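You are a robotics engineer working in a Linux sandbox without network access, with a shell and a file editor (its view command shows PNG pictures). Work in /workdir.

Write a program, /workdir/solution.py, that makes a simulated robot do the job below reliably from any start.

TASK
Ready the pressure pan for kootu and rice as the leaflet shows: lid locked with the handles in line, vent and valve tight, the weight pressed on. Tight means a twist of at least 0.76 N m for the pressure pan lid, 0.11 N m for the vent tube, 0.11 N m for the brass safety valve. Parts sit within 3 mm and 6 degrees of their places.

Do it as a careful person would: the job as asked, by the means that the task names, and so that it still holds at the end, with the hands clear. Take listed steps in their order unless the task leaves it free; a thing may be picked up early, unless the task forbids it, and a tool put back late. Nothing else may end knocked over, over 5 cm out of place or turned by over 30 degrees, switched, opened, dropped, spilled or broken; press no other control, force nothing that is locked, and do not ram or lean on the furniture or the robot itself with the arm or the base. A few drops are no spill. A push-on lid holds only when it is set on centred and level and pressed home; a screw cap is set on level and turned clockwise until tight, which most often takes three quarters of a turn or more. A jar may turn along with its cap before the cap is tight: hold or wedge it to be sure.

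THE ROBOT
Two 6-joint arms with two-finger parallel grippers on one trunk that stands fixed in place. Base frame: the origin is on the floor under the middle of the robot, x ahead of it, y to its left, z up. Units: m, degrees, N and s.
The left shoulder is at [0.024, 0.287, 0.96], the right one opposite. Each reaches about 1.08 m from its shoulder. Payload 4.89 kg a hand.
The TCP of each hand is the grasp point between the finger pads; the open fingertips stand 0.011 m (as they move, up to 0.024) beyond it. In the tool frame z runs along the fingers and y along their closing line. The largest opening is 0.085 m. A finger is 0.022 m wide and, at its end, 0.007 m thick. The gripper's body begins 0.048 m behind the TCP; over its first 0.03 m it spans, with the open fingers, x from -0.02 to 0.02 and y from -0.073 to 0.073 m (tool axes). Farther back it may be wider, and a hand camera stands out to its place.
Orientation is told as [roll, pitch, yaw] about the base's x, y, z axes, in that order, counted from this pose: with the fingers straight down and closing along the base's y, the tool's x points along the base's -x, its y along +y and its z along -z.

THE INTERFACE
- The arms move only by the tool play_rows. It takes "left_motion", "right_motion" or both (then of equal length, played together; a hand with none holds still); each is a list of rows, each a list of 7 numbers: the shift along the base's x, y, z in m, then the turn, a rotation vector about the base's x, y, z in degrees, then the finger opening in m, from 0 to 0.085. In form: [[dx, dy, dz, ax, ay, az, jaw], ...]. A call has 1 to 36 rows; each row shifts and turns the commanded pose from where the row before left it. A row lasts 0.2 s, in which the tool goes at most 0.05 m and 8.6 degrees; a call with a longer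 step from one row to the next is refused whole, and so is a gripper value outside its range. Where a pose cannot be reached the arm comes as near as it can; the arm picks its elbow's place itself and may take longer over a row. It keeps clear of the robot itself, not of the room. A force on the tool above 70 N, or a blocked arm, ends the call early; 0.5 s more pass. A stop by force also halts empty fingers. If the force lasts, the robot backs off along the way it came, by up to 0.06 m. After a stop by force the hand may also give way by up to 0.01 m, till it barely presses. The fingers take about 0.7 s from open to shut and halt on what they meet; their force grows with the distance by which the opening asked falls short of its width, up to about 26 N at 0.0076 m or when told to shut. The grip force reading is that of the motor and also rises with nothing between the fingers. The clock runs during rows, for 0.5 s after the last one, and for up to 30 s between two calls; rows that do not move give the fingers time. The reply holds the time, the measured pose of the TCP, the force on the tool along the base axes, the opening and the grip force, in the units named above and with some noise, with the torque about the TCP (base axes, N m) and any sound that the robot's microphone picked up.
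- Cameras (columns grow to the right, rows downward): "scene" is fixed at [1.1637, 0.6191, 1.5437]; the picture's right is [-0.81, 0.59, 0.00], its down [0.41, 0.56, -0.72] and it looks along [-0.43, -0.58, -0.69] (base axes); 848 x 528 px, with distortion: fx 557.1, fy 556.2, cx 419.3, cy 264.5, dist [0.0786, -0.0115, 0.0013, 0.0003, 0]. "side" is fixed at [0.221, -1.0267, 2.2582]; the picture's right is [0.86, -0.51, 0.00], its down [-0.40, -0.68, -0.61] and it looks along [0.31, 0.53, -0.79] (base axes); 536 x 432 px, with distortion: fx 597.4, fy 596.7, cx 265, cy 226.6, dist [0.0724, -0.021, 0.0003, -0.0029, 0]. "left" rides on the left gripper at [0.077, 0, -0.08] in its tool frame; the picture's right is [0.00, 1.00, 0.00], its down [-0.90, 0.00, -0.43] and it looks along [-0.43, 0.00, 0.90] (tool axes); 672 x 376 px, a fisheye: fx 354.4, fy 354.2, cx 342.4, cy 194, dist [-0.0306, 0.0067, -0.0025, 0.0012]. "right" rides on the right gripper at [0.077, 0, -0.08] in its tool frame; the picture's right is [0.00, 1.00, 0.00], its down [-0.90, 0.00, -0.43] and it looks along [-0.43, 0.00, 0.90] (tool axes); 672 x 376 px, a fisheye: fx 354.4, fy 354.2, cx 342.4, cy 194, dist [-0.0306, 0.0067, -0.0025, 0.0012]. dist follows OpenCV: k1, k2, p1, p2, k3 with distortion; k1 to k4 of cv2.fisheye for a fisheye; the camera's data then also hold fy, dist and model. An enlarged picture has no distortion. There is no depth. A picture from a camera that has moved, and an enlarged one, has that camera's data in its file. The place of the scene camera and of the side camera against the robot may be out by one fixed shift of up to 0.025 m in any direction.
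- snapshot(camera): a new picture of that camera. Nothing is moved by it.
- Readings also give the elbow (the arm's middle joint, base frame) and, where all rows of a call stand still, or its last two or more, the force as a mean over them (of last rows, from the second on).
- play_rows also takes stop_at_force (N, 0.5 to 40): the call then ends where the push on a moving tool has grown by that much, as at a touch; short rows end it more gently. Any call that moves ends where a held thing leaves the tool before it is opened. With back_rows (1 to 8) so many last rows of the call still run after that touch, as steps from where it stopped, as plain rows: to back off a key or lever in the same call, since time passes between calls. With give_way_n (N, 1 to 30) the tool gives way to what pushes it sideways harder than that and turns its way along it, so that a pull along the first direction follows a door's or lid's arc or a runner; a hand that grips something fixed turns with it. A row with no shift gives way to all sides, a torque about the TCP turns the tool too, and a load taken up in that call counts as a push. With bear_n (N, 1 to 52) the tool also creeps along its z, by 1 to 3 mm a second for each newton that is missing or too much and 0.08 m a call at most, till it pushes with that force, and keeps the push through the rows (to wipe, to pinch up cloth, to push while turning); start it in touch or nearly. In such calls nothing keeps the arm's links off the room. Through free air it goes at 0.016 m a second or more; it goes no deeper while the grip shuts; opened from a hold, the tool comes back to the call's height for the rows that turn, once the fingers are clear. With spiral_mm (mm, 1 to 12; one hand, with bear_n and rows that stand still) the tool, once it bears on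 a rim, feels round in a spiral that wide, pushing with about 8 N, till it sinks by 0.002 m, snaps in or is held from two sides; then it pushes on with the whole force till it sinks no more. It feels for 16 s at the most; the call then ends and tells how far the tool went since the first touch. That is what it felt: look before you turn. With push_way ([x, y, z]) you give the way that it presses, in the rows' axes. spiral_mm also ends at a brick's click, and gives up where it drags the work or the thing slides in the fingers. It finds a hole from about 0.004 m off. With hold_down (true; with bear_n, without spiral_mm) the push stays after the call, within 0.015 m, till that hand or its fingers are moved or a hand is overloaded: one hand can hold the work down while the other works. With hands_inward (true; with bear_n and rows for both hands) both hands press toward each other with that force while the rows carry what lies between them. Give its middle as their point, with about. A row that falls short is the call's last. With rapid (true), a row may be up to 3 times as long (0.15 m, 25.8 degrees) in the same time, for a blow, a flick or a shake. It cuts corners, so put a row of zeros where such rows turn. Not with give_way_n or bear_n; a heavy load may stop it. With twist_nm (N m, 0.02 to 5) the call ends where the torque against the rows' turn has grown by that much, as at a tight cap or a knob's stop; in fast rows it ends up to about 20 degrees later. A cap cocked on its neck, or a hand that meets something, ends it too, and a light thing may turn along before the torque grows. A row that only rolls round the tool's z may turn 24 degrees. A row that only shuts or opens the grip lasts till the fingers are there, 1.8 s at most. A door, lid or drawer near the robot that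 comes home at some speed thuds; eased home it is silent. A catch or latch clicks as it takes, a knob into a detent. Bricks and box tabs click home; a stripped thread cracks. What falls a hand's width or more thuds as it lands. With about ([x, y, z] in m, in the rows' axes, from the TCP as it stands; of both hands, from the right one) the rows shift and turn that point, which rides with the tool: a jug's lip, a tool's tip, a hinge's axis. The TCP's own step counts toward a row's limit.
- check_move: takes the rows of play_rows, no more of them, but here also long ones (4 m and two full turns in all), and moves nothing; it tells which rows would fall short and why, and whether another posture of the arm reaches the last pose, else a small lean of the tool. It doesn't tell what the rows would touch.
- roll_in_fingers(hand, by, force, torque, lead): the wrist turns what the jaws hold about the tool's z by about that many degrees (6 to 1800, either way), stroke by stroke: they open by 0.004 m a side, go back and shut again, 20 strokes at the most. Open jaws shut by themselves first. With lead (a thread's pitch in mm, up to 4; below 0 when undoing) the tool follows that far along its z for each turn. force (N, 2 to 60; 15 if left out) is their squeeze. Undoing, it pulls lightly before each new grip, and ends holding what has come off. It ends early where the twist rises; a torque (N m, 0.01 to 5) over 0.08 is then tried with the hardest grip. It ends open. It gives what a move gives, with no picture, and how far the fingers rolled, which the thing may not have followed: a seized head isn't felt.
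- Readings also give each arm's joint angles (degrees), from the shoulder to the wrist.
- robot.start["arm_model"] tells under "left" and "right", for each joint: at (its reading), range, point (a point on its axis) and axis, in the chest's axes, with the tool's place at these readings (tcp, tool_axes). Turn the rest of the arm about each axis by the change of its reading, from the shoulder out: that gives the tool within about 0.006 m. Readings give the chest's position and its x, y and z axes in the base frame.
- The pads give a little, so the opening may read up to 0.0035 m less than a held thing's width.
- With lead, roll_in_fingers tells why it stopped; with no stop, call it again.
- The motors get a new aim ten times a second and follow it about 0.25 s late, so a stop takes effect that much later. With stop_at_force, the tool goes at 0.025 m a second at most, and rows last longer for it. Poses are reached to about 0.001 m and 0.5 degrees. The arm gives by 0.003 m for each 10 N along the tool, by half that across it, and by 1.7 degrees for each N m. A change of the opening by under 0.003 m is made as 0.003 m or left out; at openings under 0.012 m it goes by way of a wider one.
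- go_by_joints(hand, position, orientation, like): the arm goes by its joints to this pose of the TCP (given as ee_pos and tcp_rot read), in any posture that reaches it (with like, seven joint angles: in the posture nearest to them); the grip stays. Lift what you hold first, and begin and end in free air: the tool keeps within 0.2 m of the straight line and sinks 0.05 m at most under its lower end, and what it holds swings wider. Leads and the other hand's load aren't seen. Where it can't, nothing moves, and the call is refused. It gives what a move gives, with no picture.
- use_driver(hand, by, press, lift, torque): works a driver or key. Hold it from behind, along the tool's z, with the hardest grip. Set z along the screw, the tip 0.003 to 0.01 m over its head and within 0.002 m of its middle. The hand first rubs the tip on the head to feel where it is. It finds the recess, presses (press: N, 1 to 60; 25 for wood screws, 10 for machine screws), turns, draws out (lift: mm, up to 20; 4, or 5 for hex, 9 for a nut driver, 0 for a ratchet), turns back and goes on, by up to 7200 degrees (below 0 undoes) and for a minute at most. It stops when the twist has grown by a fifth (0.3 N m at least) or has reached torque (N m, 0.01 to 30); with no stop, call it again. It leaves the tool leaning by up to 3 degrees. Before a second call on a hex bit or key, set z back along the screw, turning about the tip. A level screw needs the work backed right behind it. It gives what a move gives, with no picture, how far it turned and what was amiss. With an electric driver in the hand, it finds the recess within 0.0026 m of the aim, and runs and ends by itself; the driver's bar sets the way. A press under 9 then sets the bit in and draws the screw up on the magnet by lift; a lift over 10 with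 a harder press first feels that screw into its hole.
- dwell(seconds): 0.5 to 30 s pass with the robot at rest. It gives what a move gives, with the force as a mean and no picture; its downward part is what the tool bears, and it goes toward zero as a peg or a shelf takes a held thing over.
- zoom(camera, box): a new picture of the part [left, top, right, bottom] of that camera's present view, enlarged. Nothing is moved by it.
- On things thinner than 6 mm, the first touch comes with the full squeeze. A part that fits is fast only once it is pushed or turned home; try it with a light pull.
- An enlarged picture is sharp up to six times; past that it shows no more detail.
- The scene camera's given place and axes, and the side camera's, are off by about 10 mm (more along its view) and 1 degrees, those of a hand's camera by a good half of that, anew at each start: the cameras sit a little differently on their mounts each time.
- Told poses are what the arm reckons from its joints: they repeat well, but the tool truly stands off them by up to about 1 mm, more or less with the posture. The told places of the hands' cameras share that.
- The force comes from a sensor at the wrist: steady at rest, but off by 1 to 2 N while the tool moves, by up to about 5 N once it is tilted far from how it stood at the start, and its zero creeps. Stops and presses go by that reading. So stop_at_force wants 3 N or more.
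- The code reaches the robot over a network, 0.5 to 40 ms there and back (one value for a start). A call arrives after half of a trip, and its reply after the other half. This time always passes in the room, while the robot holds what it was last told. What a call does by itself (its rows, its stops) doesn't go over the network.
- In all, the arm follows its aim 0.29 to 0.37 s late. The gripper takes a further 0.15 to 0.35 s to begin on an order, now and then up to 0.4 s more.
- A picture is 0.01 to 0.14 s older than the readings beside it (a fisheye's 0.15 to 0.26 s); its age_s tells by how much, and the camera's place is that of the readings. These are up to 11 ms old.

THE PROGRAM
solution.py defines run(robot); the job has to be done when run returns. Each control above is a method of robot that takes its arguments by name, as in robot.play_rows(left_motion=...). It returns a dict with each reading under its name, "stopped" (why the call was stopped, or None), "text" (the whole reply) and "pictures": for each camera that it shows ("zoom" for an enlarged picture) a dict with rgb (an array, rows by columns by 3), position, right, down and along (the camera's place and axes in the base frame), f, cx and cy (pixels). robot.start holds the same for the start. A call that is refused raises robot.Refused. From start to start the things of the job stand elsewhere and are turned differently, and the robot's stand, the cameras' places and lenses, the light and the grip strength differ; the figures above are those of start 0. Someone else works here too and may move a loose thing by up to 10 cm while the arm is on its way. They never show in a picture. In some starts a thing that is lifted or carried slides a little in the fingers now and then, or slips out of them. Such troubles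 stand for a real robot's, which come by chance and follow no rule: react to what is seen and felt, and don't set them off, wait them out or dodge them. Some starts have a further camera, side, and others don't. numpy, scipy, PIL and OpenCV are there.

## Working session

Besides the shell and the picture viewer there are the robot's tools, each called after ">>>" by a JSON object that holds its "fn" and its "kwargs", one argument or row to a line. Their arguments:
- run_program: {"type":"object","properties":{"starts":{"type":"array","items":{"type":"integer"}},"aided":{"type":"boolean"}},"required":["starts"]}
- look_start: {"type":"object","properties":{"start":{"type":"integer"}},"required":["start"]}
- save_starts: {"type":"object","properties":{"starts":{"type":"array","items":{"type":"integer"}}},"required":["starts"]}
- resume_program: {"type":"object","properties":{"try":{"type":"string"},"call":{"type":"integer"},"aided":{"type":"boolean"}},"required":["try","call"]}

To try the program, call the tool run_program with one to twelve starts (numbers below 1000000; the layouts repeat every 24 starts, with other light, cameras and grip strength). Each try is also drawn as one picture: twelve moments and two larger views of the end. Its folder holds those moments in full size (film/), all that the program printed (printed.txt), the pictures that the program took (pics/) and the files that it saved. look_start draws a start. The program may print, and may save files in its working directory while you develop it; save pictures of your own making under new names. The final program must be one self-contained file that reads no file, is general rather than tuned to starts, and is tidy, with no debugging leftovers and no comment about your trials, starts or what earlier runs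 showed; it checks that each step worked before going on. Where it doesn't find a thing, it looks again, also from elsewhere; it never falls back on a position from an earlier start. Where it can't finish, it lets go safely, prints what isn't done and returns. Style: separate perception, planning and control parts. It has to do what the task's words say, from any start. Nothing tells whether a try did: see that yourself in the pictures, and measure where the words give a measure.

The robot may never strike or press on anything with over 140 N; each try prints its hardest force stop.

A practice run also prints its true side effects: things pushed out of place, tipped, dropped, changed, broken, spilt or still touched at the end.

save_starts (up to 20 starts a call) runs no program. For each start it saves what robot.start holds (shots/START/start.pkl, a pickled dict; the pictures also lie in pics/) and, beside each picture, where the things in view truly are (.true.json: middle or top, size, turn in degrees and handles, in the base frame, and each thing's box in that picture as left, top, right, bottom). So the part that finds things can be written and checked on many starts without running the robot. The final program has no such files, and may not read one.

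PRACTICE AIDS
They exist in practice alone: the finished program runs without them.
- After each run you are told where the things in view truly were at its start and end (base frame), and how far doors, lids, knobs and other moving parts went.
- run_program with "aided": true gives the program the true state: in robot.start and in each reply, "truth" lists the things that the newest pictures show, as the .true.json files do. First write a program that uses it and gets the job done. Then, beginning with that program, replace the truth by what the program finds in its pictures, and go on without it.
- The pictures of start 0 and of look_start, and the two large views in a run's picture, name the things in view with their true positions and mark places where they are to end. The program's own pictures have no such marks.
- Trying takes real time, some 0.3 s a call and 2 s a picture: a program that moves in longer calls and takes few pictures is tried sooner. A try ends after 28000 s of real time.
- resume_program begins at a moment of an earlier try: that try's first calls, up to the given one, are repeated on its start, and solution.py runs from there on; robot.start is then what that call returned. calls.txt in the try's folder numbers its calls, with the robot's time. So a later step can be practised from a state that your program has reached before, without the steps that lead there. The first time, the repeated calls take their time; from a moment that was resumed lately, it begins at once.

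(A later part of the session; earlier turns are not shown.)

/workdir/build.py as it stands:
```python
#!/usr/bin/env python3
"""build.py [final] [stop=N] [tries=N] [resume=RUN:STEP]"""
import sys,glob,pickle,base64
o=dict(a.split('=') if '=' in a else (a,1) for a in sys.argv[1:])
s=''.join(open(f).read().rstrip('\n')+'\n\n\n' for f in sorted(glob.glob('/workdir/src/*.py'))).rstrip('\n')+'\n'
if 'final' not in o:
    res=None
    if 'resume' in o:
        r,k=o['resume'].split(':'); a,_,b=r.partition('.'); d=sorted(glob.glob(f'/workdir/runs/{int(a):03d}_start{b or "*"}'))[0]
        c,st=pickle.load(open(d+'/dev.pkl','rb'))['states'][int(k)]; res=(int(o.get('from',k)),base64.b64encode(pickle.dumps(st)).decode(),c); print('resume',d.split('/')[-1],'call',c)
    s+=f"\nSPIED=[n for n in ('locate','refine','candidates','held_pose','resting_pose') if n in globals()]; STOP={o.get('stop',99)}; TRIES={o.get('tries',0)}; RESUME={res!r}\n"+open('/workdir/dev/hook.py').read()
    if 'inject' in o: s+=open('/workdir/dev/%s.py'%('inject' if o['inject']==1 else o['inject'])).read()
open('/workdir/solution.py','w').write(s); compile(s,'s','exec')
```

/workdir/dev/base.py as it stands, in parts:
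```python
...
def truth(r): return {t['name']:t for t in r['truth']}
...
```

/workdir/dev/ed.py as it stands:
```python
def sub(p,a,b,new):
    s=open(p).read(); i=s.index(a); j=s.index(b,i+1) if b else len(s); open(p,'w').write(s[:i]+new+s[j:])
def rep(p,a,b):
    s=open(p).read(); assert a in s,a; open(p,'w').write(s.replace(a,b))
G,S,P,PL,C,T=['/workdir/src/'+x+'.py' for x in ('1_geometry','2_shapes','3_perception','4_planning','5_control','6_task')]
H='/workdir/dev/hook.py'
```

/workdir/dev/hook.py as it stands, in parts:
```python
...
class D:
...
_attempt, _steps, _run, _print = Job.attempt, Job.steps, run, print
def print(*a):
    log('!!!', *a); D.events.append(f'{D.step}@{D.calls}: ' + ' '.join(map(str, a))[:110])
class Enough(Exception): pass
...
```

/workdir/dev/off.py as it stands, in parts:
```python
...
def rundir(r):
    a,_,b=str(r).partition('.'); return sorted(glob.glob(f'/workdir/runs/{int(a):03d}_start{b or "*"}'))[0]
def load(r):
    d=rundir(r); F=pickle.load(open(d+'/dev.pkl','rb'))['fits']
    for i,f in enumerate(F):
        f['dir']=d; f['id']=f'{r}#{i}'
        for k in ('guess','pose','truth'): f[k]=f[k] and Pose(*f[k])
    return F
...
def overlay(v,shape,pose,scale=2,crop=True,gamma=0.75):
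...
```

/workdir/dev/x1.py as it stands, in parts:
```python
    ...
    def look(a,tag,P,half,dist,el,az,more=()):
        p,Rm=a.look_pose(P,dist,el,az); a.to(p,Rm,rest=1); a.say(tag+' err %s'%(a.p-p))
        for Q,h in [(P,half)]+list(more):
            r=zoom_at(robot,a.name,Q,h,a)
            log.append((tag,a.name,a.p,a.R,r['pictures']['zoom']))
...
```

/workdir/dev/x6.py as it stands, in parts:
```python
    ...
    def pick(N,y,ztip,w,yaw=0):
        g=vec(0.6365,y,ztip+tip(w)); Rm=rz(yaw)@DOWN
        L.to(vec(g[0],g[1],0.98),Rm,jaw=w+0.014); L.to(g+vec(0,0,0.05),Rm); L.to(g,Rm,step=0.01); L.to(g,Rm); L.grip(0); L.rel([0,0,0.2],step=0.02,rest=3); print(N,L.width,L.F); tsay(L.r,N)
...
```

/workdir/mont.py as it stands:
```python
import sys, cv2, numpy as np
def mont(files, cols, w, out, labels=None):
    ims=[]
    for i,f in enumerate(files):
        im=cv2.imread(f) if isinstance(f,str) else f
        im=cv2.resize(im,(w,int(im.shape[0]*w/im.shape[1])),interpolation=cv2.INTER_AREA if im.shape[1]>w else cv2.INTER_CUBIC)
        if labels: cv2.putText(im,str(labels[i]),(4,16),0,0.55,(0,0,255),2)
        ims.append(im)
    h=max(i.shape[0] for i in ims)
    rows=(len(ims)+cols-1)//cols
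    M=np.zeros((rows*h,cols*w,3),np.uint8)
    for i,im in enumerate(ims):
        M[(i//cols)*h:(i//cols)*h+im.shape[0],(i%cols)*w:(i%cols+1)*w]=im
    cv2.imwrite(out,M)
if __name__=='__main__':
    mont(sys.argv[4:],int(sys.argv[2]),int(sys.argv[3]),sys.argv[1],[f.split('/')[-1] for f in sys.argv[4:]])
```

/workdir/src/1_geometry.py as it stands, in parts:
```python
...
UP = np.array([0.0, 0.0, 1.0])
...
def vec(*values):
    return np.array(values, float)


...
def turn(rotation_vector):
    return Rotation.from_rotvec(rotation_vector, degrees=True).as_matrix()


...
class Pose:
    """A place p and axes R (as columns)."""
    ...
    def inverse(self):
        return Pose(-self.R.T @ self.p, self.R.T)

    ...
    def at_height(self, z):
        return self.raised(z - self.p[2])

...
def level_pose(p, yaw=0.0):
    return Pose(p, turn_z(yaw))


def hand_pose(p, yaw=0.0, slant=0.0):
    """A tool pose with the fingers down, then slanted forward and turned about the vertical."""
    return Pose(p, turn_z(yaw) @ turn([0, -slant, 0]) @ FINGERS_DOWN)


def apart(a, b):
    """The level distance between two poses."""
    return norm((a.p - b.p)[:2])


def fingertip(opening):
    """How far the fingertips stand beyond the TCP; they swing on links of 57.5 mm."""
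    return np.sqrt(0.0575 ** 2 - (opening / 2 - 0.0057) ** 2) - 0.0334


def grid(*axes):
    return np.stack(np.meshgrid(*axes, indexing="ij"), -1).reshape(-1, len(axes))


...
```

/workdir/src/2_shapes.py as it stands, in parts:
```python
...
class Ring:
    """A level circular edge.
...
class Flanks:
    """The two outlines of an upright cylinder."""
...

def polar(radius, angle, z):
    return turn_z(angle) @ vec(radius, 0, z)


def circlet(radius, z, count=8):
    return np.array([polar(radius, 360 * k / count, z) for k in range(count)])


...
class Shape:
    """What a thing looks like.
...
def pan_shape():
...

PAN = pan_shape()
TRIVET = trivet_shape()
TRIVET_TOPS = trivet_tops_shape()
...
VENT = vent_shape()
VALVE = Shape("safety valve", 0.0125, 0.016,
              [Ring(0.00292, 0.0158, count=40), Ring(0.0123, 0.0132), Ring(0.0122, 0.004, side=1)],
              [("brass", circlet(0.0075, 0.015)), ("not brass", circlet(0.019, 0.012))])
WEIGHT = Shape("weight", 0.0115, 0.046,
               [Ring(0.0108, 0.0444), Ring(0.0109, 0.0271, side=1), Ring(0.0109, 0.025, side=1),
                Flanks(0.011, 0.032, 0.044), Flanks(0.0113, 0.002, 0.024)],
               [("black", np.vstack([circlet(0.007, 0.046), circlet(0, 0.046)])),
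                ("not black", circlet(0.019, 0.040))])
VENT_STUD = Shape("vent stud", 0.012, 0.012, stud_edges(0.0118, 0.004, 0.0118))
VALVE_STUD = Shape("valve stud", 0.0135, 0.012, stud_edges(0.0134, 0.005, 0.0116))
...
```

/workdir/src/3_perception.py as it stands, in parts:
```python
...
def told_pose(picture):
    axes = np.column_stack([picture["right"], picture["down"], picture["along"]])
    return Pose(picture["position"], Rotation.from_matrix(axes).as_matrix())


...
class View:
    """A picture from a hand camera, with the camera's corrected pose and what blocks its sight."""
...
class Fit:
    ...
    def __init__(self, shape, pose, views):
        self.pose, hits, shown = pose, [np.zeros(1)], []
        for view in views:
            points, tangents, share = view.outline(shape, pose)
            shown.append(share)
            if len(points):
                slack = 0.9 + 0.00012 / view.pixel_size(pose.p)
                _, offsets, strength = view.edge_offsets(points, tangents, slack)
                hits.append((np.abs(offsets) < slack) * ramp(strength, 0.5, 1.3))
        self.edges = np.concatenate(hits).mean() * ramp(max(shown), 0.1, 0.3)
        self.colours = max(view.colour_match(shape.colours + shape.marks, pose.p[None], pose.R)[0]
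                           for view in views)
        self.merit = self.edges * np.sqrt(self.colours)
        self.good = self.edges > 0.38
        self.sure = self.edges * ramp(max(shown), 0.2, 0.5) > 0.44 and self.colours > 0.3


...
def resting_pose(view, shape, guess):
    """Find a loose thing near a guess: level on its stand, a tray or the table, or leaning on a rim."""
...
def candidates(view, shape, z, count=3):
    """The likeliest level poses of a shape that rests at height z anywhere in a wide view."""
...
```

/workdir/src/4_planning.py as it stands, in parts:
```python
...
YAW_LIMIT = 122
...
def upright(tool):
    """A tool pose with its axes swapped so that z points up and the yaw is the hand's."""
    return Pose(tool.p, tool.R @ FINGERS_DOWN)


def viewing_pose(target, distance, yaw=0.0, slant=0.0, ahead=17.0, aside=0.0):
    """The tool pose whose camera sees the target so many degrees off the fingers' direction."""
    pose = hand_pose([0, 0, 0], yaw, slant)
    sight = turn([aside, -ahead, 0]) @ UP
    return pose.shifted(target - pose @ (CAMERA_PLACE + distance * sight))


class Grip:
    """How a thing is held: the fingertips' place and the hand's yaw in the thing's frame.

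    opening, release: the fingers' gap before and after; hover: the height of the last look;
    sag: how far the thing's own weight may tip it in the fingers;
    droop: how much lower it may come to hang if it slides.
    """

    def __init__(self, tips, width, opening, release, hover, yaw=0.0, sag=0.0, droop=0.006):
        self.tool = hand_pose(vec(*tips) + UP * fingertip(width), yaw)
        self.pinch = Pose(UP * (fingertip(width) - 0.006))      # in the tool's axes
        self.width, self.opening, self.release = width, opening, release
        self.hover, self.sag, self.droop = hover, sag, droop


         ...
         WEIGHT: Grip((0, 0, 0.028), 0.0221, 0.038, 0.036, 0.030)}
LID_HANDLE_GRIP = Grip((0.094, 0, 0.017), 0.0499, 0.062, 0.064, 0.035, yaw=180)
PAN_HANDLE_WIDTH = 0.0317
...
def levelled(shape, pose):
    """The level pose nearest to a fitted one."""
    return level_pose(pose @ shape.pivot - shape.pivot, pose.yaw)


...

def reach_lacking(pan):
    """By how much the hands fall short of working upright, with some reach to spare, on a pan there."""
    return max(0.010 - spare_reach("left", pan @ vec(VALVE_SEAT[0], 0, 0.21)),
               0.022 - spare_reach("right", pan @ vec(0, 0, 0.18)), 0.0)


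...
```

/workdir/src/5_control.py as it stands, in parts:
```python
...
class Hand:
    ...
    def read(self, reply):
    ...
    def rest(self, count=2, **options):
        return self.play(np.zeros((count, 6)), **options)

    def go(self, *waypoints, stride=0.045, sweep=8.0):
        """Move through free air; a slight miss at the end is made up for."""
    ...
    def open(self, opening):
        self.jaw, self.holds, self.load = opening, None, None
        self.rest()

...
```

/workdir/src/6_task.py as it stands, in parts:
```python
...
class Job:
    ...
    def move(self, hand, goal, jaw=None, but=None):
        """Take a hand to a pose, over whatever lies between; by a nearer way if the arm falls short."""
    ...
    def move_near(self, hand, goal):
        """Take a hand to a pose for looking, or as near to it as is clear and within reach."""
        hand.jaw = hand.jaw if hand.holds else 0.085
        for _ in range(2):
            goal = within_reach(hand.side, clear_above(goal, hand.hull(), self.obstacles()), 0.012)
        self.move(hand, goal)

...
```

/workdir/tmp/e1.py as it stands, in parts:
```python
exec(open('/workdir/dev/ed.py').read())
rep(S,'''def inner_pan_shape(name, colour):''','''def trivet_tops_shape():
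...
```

```bash
cd /workdir && sed -n 60,150p src/1_geometry.py
```

```text
def turn_vector(matrix):
    return Rotation.from_matrix(matrix).as_rotvec(degrees=True)


def turn_z(angle):
    return turn([0, 0, angle])


def wrap(angle, period=360.0):
    return (angle + period / 2) % period - period / 2


def swing(direction):
    """The rotation vector of the least turn that takes UP to a direction."""
    axis = np.cross(UP, direction)
    return unit(axis) * np.degrees(np.arctan2(norm(axis), direction[2]))


class Pose:
    """A place p and axes R (as columns)."""

    def __init__(self, p, R=None):
        self.p = np.array(p, float)
        self.R = np.eye(3) if R is None else R

    def __matmul__(self, other):
        if isinstance(other, Pose):
            return Pose(self.p + self.R @ other.p, self.R @ other.R)
        return self.p + np.asarray(other, float) @ self.R.T

    def inverse(self):
        return Pose(-self.R.T @ self.p, self.R.T)

    def shifted(self, shift):
        return Pose(self.p + shift, self.R)

    def raised(self, height):
        return self.shifted(UP * height)

    def at_height(self, z):
        return self.raised(z - self.p[2])

    def turned(self, matrix, about):
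        return Pose(about + matrix @ (self.p - about), matrix @ self.R)

    @property
    def yaw(self):
        level = turn(-swing(self.R[:, 2])) @ self.R
        return np.degrees(np.arctan2(level[1, 0], level[0, 0]))

    @property
    def tilt(self):
        return norm(swing(self.R[:, 2]))


def level_pose(p, yaw=0.0):
    return Pose(p, turn_z(yaw))


def hand_pose(p, yaw=0.0, slant=0.0):
    """A tool pose with the fingers down, then slanted forward and turned about the vertical."""
    return Pose(p, turn_z(yaw) @ turn([0, -slant, 0]) @ FINGERS_DOWN)


def apart(a, b):
    """The level distance between two poses."""
    return norm((a.p - b.p)[:2])


def fingertip(opening):
    """How far the fingertips stand beyond the TCP; they swing on links of 57.5 mm."""
    return np.sqrt(0.0575 ** 2 - (opening / 2 - 0.0057) ** 2) - 0.0334


def grid(*axes):
    return np.stack(np.meshgrid(*axes, indexing="ij"), -1).reshape(-1, len(axes))


def span(half, step):
    count = int(round(half / step))
    return np.arange(-count, count + 1) * step
```

```bash
cd /workdir && python3 - <<'EOF'
import pickle,glob
s=pickle.load(open(glob.glob('shots/*/start.pkl')[0],'rb'))
m=s['arm_model']['left']
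print([ (j['at'],j['range']) for j in (m['joints'] if 'joints' in m else m.values()) if isinstance(j,dict)])
EOF
cat > dev/drop.py <<'EOF'

# ---------------------------------------------------------------- DEV: own drops of the fittings
def screw_on(self, nut, stud):
    h = self.left
    for shape, slant, shift in ((VENT, 12, (0, 0)), (VALVE, 25, (0.02, 0)), (WEIGHT, 10, (0.01, 0))):
        self.pick(h, shape)
        h.go(hand_pose(h.pose.p + [*shift, 0.12], upright(h.pose).yaw, slant)); h.open(0.05); h.rest(10)
    self.move(h, hand_pose((0.66, self.taken[VALVE].p[1], 1.02)), 0.085); h.look()
    for shape in (VENT, VALVE, WEIGHT):
        t = D.truth[shape]; _print(shape.name, t['centre'], t['yaw'], t.get('tilt'), self.taken[shape].p * 1000)
        p = vec(*t['centre'])
        if p[2] > 0.7:
            self.move_near(h, viewing_pose(p, 0.165, ahead=5)); h.look(p, 0.045)
    raise Enough()
Job.screw_on = screw_on
EOF
./build.py inject=drop resume=43.426:11
```

```text
[]
resume 043_start426 call 205
```

>>> {"fn": "resume_program", "kwargs": {
  "try": "043_start426",
  "call": 205,
  "aided": true
}}

```text
start 426: the program ran to its end; ended at 505 s after 40 calls; force stops 0; side effects: small cooker is still touched; picture: runs/046_start426/film.png
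truly, at the start (base frame, m): pressure pan middle [0.759, -0.017, 0.796], turned 178.0 degrees; lifting trivet middle [0.653, -0.233, 0.794], turned -89.0 degrees; rice pan middle [0.647, -0.431, 0.766], turned -89.0 degrees; cabbage pan middle [0.827, -0.248, 0.766], turned -89.0 degrees; flat pan cover middle [0.82, -0.428, 0.755], turned -89.0 degrees; red washer middle [0.638, 0.446, 0.754], turned -90.0 degrees; black washer middle [0.638, 0.306, 0.754], turned -90.0 degrees; pressure pan lid middle [0.798, 0.306, 0.769], turned -90.0 degrees; vent tube middle [0.638, 0.376, 0.765], turned -90.0 degrees; brass safety valve middle [0.638, 0.236, 0.752], turned -90.0 degrees; small whistle weight middle [0.638, 0.166, 0.767], turned -90.0 degrees; teal tray middle [0.748, 0.306, 0.748], turned -90.0 degrees; teal tray middle [0.733, -0.33, 0.746], turned -89.0 degrees
truly, at the end (base frame, m): pressure pan middle [0.718, 0.001, 0.796], turned 177.0 degrees; lifting trivet middle [0.786, -0.003, 0.795], turned -4.0 degrees; rice pan middle [0.786, -0.004, 0.774], turned -93.0 degrees; cabbage pan middle [0.787, -0.004, 0.813], turned -93.0 degrees; flat pan cover middle [0.786, -0.003, 0.841], turned -93.0 degrees; red washer middle [0.785, -0.002, 0.884], turned -80.0 degrees; black washer middle [0.638, 0.306, 0.754], turned -90.0 degrees; pressure pan lid middle [0.721, 0.001, 0.87], turned 177.0 degrees; vent tube middle [0.734, 0.381, 0.752], turned -104.0 degrees; brass safety valve middle [0.676, 0.181, 0.752], turned 126.0 degrees; small whistle weight middle [0.62, 0.136, 0.755], turned -52.0 degrees; teal tray middle [0.748, 0.306, 0.748], turned -90.0 degrees; teal tray middle [0.733, -0.33, 0.746], turned -89.0 degrees; leaflet middle [1.059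, -0.017, 0.873], turned -89.0 degrees
vent tube [0.734, 0.381, 0.752] -104.0 100 [638.6 375.8 743.2]
safety valve [0.676, 0.181, 0.752] 126.0 180 [638.6 235.9 744. ]
weight [0.62, 0.136, 0.755] -52.0 90 [638.8 165.8 743.4]
 | calls 245 pics 12 198s
```

```bash
cd /workdir && cat > tmp/last4.py <<'EOF'
import glob,cv2,numpy as np,shutil,os,sys
d=sorted(glob.glob('/workdir/runs/*'))[-1]
k='/workdir/tmp/keep/'+os.path.basename(d); shutil.copytree(d+'/pics',k,dirs_exist_ok=True)
fs=sorted(glob.glob(k+'/*.png'))[-int(sys.argv[1]) if len(sys.argv)>1 else -4:]
ims=[cv2.imread(f) for f in fs]
cv2.imwrite('/workdir/tmp/a.png',np.hstack([cv2.resize(i,(int(300*i.shape[1]/i.shape[0]),300)) for i in ims])); print(fs)
EOF
python3 tmp/last4.py; python3 -c "
import pickle,glob
s=pickle.load(open(glob.glob('shots/*/start.pkl')[0],'rb')); print(str(s['arm_model']['left'])[:900])"
```

```text
['/workdir/tmp/keep/046_start426/279_left.png', '/workdir/tmp/keep/046_start426/281_zoom.png', '/workdir/tmp/keep/046_start426/283_zoom.png', '/workdir/tmp/keep/046_start426/285_zoom.png']
{'at': [1.93, 5.94, 0.0, 95.79, 101.8, 90.02, 1.89], 'range': [[-170.0, 170.0], [-95.0, 112.0], [0.0, 0.0], [2.0, 164.0], [-66.0, 273.0], [-170.0, 170.0], [-175.0, 175.0]], 'point': [[0.06, 0.42, 0.0], [0.0554, 0.2821, 0.0], [0.0554, 0.2821, 0.0], [0.1037, 0.4115, 0.4227], [0.4873, 0.3986, 0.343], [0.483, 0.2717, 0.343], [0.5831, 0.2683, 0.2431]], 'axis': [[0.0, 0.0, -1.0], [0.0337, 0.9994, 0.0], [0.0, 0.0, 0.0], [0.0337, 0.9994, 0.0], [-0.0337, -0.9994, 0.0], [0.9994, -0.0337, 0.0012], [-0.0012, -0.0003, 1.0]], 'slides': [False, False, False, False, False, False, False], 'tcp': [0.5833, 0.2684, 0.1011], 'tool_axes': [[-1.0, 0.0008, -0.0012], [0.0008, 1.0, 0.0003], [0.0012, 0.0003, -1.0]]}
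```

View /workdir/tmp/a.png

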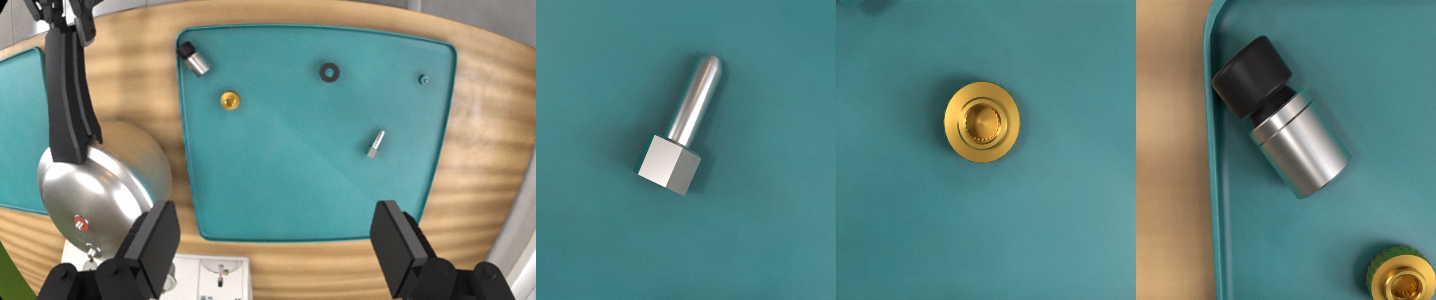

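```bash
cd /workdir && cat > tmp/e4.py <<'EOF'
exec(open('/workdir/dev/ed.py').read())
# ---- shapes
rep(S,'''def polar(radius, angle, z):''','''class Moved:
    """An edge that is given in another frame."""

    round = False

    def __init__(self, edge, frame):
        self.edge, self.frame = edge, frame

    def samples(self, eye):
        points, tangents = self.edge.samples(self.frame.inverse() @ eye)
        return self.frame @ points, tangents @ self.frame.R.T


def polar(radius, angle, z):''')
rep(S,'''PAN = pan_shape()
''','''def lying_shape(part, colour, middle, height, edges, marks=(), dip=0.0):
    """A fitting on its side with its foot toward x.

    middle: how far from the foot the origin lies; height: that of the fitting's axis there.
    """
    frame = Pose(UP * height, turn([0, -90 - dip, 0])) @ Pose(-UP * middle)
    colours = [(colour, circlet(0.003, 2 * height)), ("not " + colour, circlet(0.021, height))]
    return Shape(part.name, 0.028, 2 * height, [Moved(edge, frame) for edge in edges], colours, marks, 360)


PAN = pan_shape()
''')
rep(S,'''VENT_STUD = Shape(''','''LYING_VENT = lying_shape(VENT, "steel", 0.0065, 0.0105,
                         [Flanks(0.0046, 0.015, 0.038), Ring(0.003, 0.042, side=1),
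                          Ring(0.009, 0, side=1, count=24), Ring(0.009, 0.013, side=1, count=24)],
                         [("steel", grid([-0.012, -0.02, -0.028], [0], [0.011]))], dip=10)
LYING_VALVE = lying_shape(VALVE, "brass", 0.0085, 0.0125,
                          [Flanks(0.0123, 0.005, 0.012), Flanks(0.0072, 0.0005, 0.003), Ring(0.0072, 0, side=1),
                           Ring(0.012, 0.004, side=1), Ring(0.0123, 0.0132, side=1)])
UPTURNED_VALVE = Shape(VALVE.name, 0.0125, 0.016, [Ring(0.012, 0.012), Ring(0.0072, 0.016), Ring(0.005, 0.016)],
                       VALVE.colours)
LYING_WEIGHT = lying_shape(WEIGHT, "black", 0.038, 0.0115,
                           [*WEIGHT.edges[1:], Ring(0.0108, 0.0452, side=1), Ring(0.0111, 0.0004, side=1)],
                           [("steel", grid([0.018, 0.026, 0.034], [0], [0.023]))])
TOPPLED = {VENT: [LYING_VENT], VALVE: [UPTURNED_VALVE, LYING_VALVE], WEIGHT: [LYING_WEIGHT]}
VENT_STUD = Shape(''')
# ---- perception
rep(P,"self.pose, hits, shown = pose, [np.zeros(1)], []","self.shape, self.pose, hits, shown = shape, pose, [np.zeros(1)], []")
# ---- planning
rep(PL,"""the fingertips' place and the hand's yaw in the thing's frame.""","""the fingertips' place and the hand's yaw and slant in the thing's frame.""")
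rep(PL,"hover, yaw=0.0, sag=0.0, droop=0.006):\n        self.tool = hand_pose(vec(*tips) + UP * fingertip(width), yaw)",
       "hover, yaw=0.0, slant=0.0, sag=0.0, droop=0.006):\n        self.tool = hand_pose(tips, yaw, slant) @ Pose(-UP * fingertip(width))")
rep(PL,'''def reach_lacking(pan):''','''def righting_move(form, pose, spot):
    """The grip and the new place of a toppled fitting, for one move toward standing it up.

    It is first laid on a clear spot with its foot ahead. There a slanted hand tips it over the
    edge of that foot, so far that it settles on it.
    """
    foot, hold, width = TOPPLED_HOLDS[form]
    gaps = width, width + 0.016, width + 0.016, 0.04
    if apart(pose, spot) < 0.03 and (abs(pose.yaw) < 25 or not form.period):
        about = level_pose([0, 0, 0], 0 if form.period else -pose.yaw)
        tipped = spot @ Pose([-0.011, 0, 0], turn([0, 77, 0])) @ Pose([-foot, 0, 0])
        return Grip(about @ vec(hold, 0, 0.0075), *gaps, about.yaw, 32), tipped @ about.inverse()
    back = abs(pose.yaw) > YAW_LIMIT
    return Grip((hold, 0, 0.0025), *gaps, 180 * back), spot @ level_pose([0, 0, 0], 90 * back)


def reach_lacking(pan):''')
rep(PL,'''LID_HANDLE_GRIP = ''','''# along a toppled fitting's x: the edge to tip it over and the place to hold it; its width there
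TOPPLED_HOLDS = {LYING_VENT: (0.008, -0.0215, 0.0093), LYING_VALVE: (0.0085, -0.0005, 0.0245),
                 UPTURNED_VALVE: (0.0125, 0.0035, 0.0245), LYING_WEIGHT: (0.038, 0.018, 0.0226)}
LID_HANDLE_GRIP = ''')
EOF
python3 tmp/e4.py; cat > tmp/tp.py <<'EOF'
import sys; sys.path.insert(0,'dev')
from off import *
def corr(run,step=11):
    st=pickle.load(open(rundir(run)+'/dev.pkl','rb'))['states'][step][1][1]['correction']; return Pose(st[1],st[2])
def view(f,c):
    pic=json.load(open(f[:-3]+'json')); pic['rgb']=cv2.imread(f)[:,:,::-1].copy()
    cam=told_pose(pic); R0=np.array([[0,1,0],[-.904,0,-.428],[-.428,0,.904]]).T
    return View(pic,c,cam@Pose([.077,0,-.08],R0).inverse(),0.085)
if __name__=='__main__':
    c=corr('43.426'); k='tmp/keep/046_start426/'
    w=view(k+'279_left.png',c); ims=[]
    for n,f in (('LYING_VENT','281'),('UPTURNED_VALVE','283'),('LYING_WEIGHT','285')):
        s=globals()[n]; t=time.time(); C=candidates(w,s,.744)
        print(n,[(x.pose.p*1e3,round(x.pose.yaw),round(x.edges,2),round(x.colours,2)) for x in C],time.time()-t)
        v=view(k+f+'_zoom.png',c)
        for m in ('VENT','VALVE','WEIGHT','LYING_VENT','UPTURNED_VALVE','LYING_VALVE','LYING_WEIGHT'):
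            t=time.time(); x=resting_pose(v,globals()[m],levelled(s,C[0].pose).at_height(.744)); print('   ',m,x.pose.p*1e3,'y%.0f e%.2f c%.2f %.1fs'%(x.pose.yaw,x.edges,x.colours,time.time()-t),x.sure)
            if m==n: ims.append(cv2.resize(overlay(v,s,x.pose),(450,450)))
    cv2.imwrite('tmp/a.png',np.hstack(ims))
EOF
python3 tmp/tp.py
```

```text
LYING_VENT [(array([748.11, 375.69, 742.11]), -23, np.float64(0.48), np.float64(0.6)), (array([707.38, -83.64, 743.77]), 165, np.float64(0.31), np.float64(0.35)), (array([623.9 , 147.32, 743.72]), 93, np.float64(0.24), np.float64(0.52))] 0.6339535713195801
    VENT [748.36 376.16 739.93] y-24 e0.24 c0.73 0.4s False
    VALVE [730.   383.11 740.01] y-23 e0.19 c0.03 0.1s False
    WEIGHT [751.26 377.67 739.99] y-23 e0.16 c0.02 0.1s False
    LYING_VENT [747.64 375.2  743.71] y-25 e0.85 c0.75 0.3s True
    UPTURNED_VALVE [734.72 390.77 740.  ] y-23 e0.10 c0.03 0.1s False
    LYING_VALVE [746.44 378.99 740.  ] y-28 e0.26 c0.03 0.4s False
    LYING_WEIGHT [731.84 386.02 739.99] y-23 e0.12 c0.01 0.5s False
UPTURNED_VALVE [(array([675.6 , 180.13, 742.98]), 0, np.float64(0.65), np.float64(0.93)), (array([931.17, 241.09, 743.28]), 0, np.float64(0.23), np.float64(0.32)), (array([931.39, 191.58, 744.1 ]), 0, np.float64(0.23), np.float64(0.31))] 0.20110297203063965
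    VENT [672.73 181.54 744.01] y-9 e0.45 c0.02 0.4s False
    VALVE [676.21 181.19 739.95] y-0 e0.31 c0.93 0.1s False
    WEIGHT [677.31 176.83 740.  ] y0 e0.27 c0.02 0.1s False
    LYING_VENT [676.32 184.74 740.02] y10 e0.16 c0.00 0.2s False
    UPTURNED_VALVE [676.39 180.87 740.46] y-0 e0.84 c0.93 0.1s True
    LYING_VALVE [678.18 180.18 739.99] y-31 e0.19 c0.93 0.4s False
    LYING_WEIGHT [671.17 173.21 739.99] y6 e0.16 c0.00 0.5s False
LYING_WEIGHT [(array([607.89, 126.81, 746.08]), 39, np.float64(0.57), np.float64(0.85)), (array([836.04, 400.47, 744.49]), 86, np.float64(0.24), np.float64(0.24)), (array([637.96, 296.83, 742.96]), 138, np.float64(0.29), np.float64(0.04))] 0.7087759971618652
    VENT [626.51 143.5  739.99] y9 e0.27 c0.94 0.4s False
    VALVE [621.32 139.89 744.01] y39 e0.29 c0.03 0.1s False
    WEIGHT [614.27 128.28 743.96] y39 e0.23 c0.73 0.1s False
    LYING_VENT [625.75 144.6  743.97] y59 e0.27 c0.34 0.2s False
    UPTURNED_VALVE [610.74 123.62 740.01] y39 e0.21 c0.03 0.1s False
    LYING_VALVE [615.43 135.32 740.02] y40 e0.34 c0.03 0.3s False
    LYING_WEIGHT [608.46 126.53 740.39] y38 e0.52 c0.85 0.5s True
```

View /workdir/tmp/a.png

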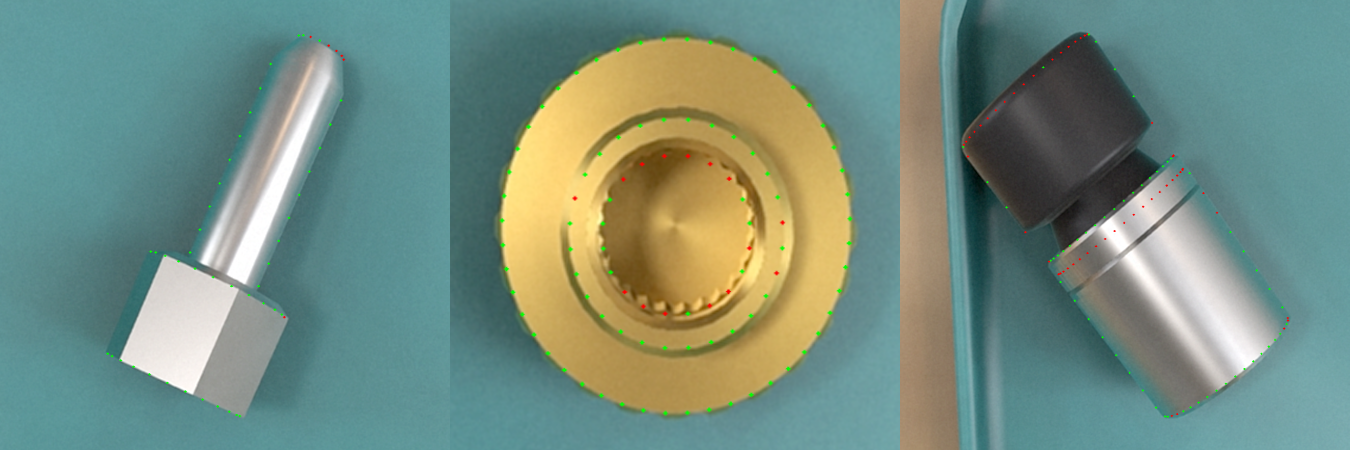

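```bash
cd /workdir && ls && wc -l src/*.py && diff -rq src src_043; cat build.py
```

```text
build.py
dev
last.sh
lg.sh
mont.py
pics
runs
shots
solution.py
src
src_017
src_024
src_030
src_039
src_043
start0
tmp
  144 src/1_geometry.py
  234 src/2_shapes.py
  387 src/3_perception.py
  245 src/4_planning.py
  142 src/5_control.py
  690 src/6_task.py
 1842 total
Files src/2_shapes.py and src_043/2_shapes.py differ
Files src/3_perception.py and src_043/3_perception.py differ
Files src/4_planning.py and src_043/4_planning.py differ
#!/usr/bin/env python3
"""build.py [final] [stop=N] [tries=N] [resume=RUN:STEP]"""
import sys,glob,pickle,base64
o=dict(a.split('=') if '=' in a else (a,1) for a in sys.argv[1:])
s=''.join(open(f).read().rstrip('\n')+'\n\n\n' for f in sorted(glob.glob('/workdir/src/*.py'))).rstrip('\n')+'\n'
if 'final' not in o:
    res=None
    if 'resume' in o:
        r,k=o['resume'].split(':'); a,_,b=r.partition('.'); d=sorted(glob.glob(f'/workdir/runs/{int(a):03d}_start{b or "*"}'))[0]
        c,st=pickle.load(open(d+'/dev.pkl','rb'))['states'][int(k)]; res=(int(o.get('from',k)),base64.b64encode(pickle.dumps(st)).decode(),c); print('resume',d.split('/')[-1],'call',c)
    s+=f"\nSPIED=[n for n in ('locate','refine','candidates','held_pose','resting_pose') if n in globals()]; STOP={o.get('stop',99)}; TRIES={o.get('tries',0)}; RESUME={res!r}\n"+open('/workdir/dev/hook.py').read()
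    if 'inject' in o: s+=open('/workdir/dev/%s.py'%('inject' if o['inject']==1 else o['inject'])).read()
open('/workdir/solution.py','w').write(s); compile(s,'s','exec')
```

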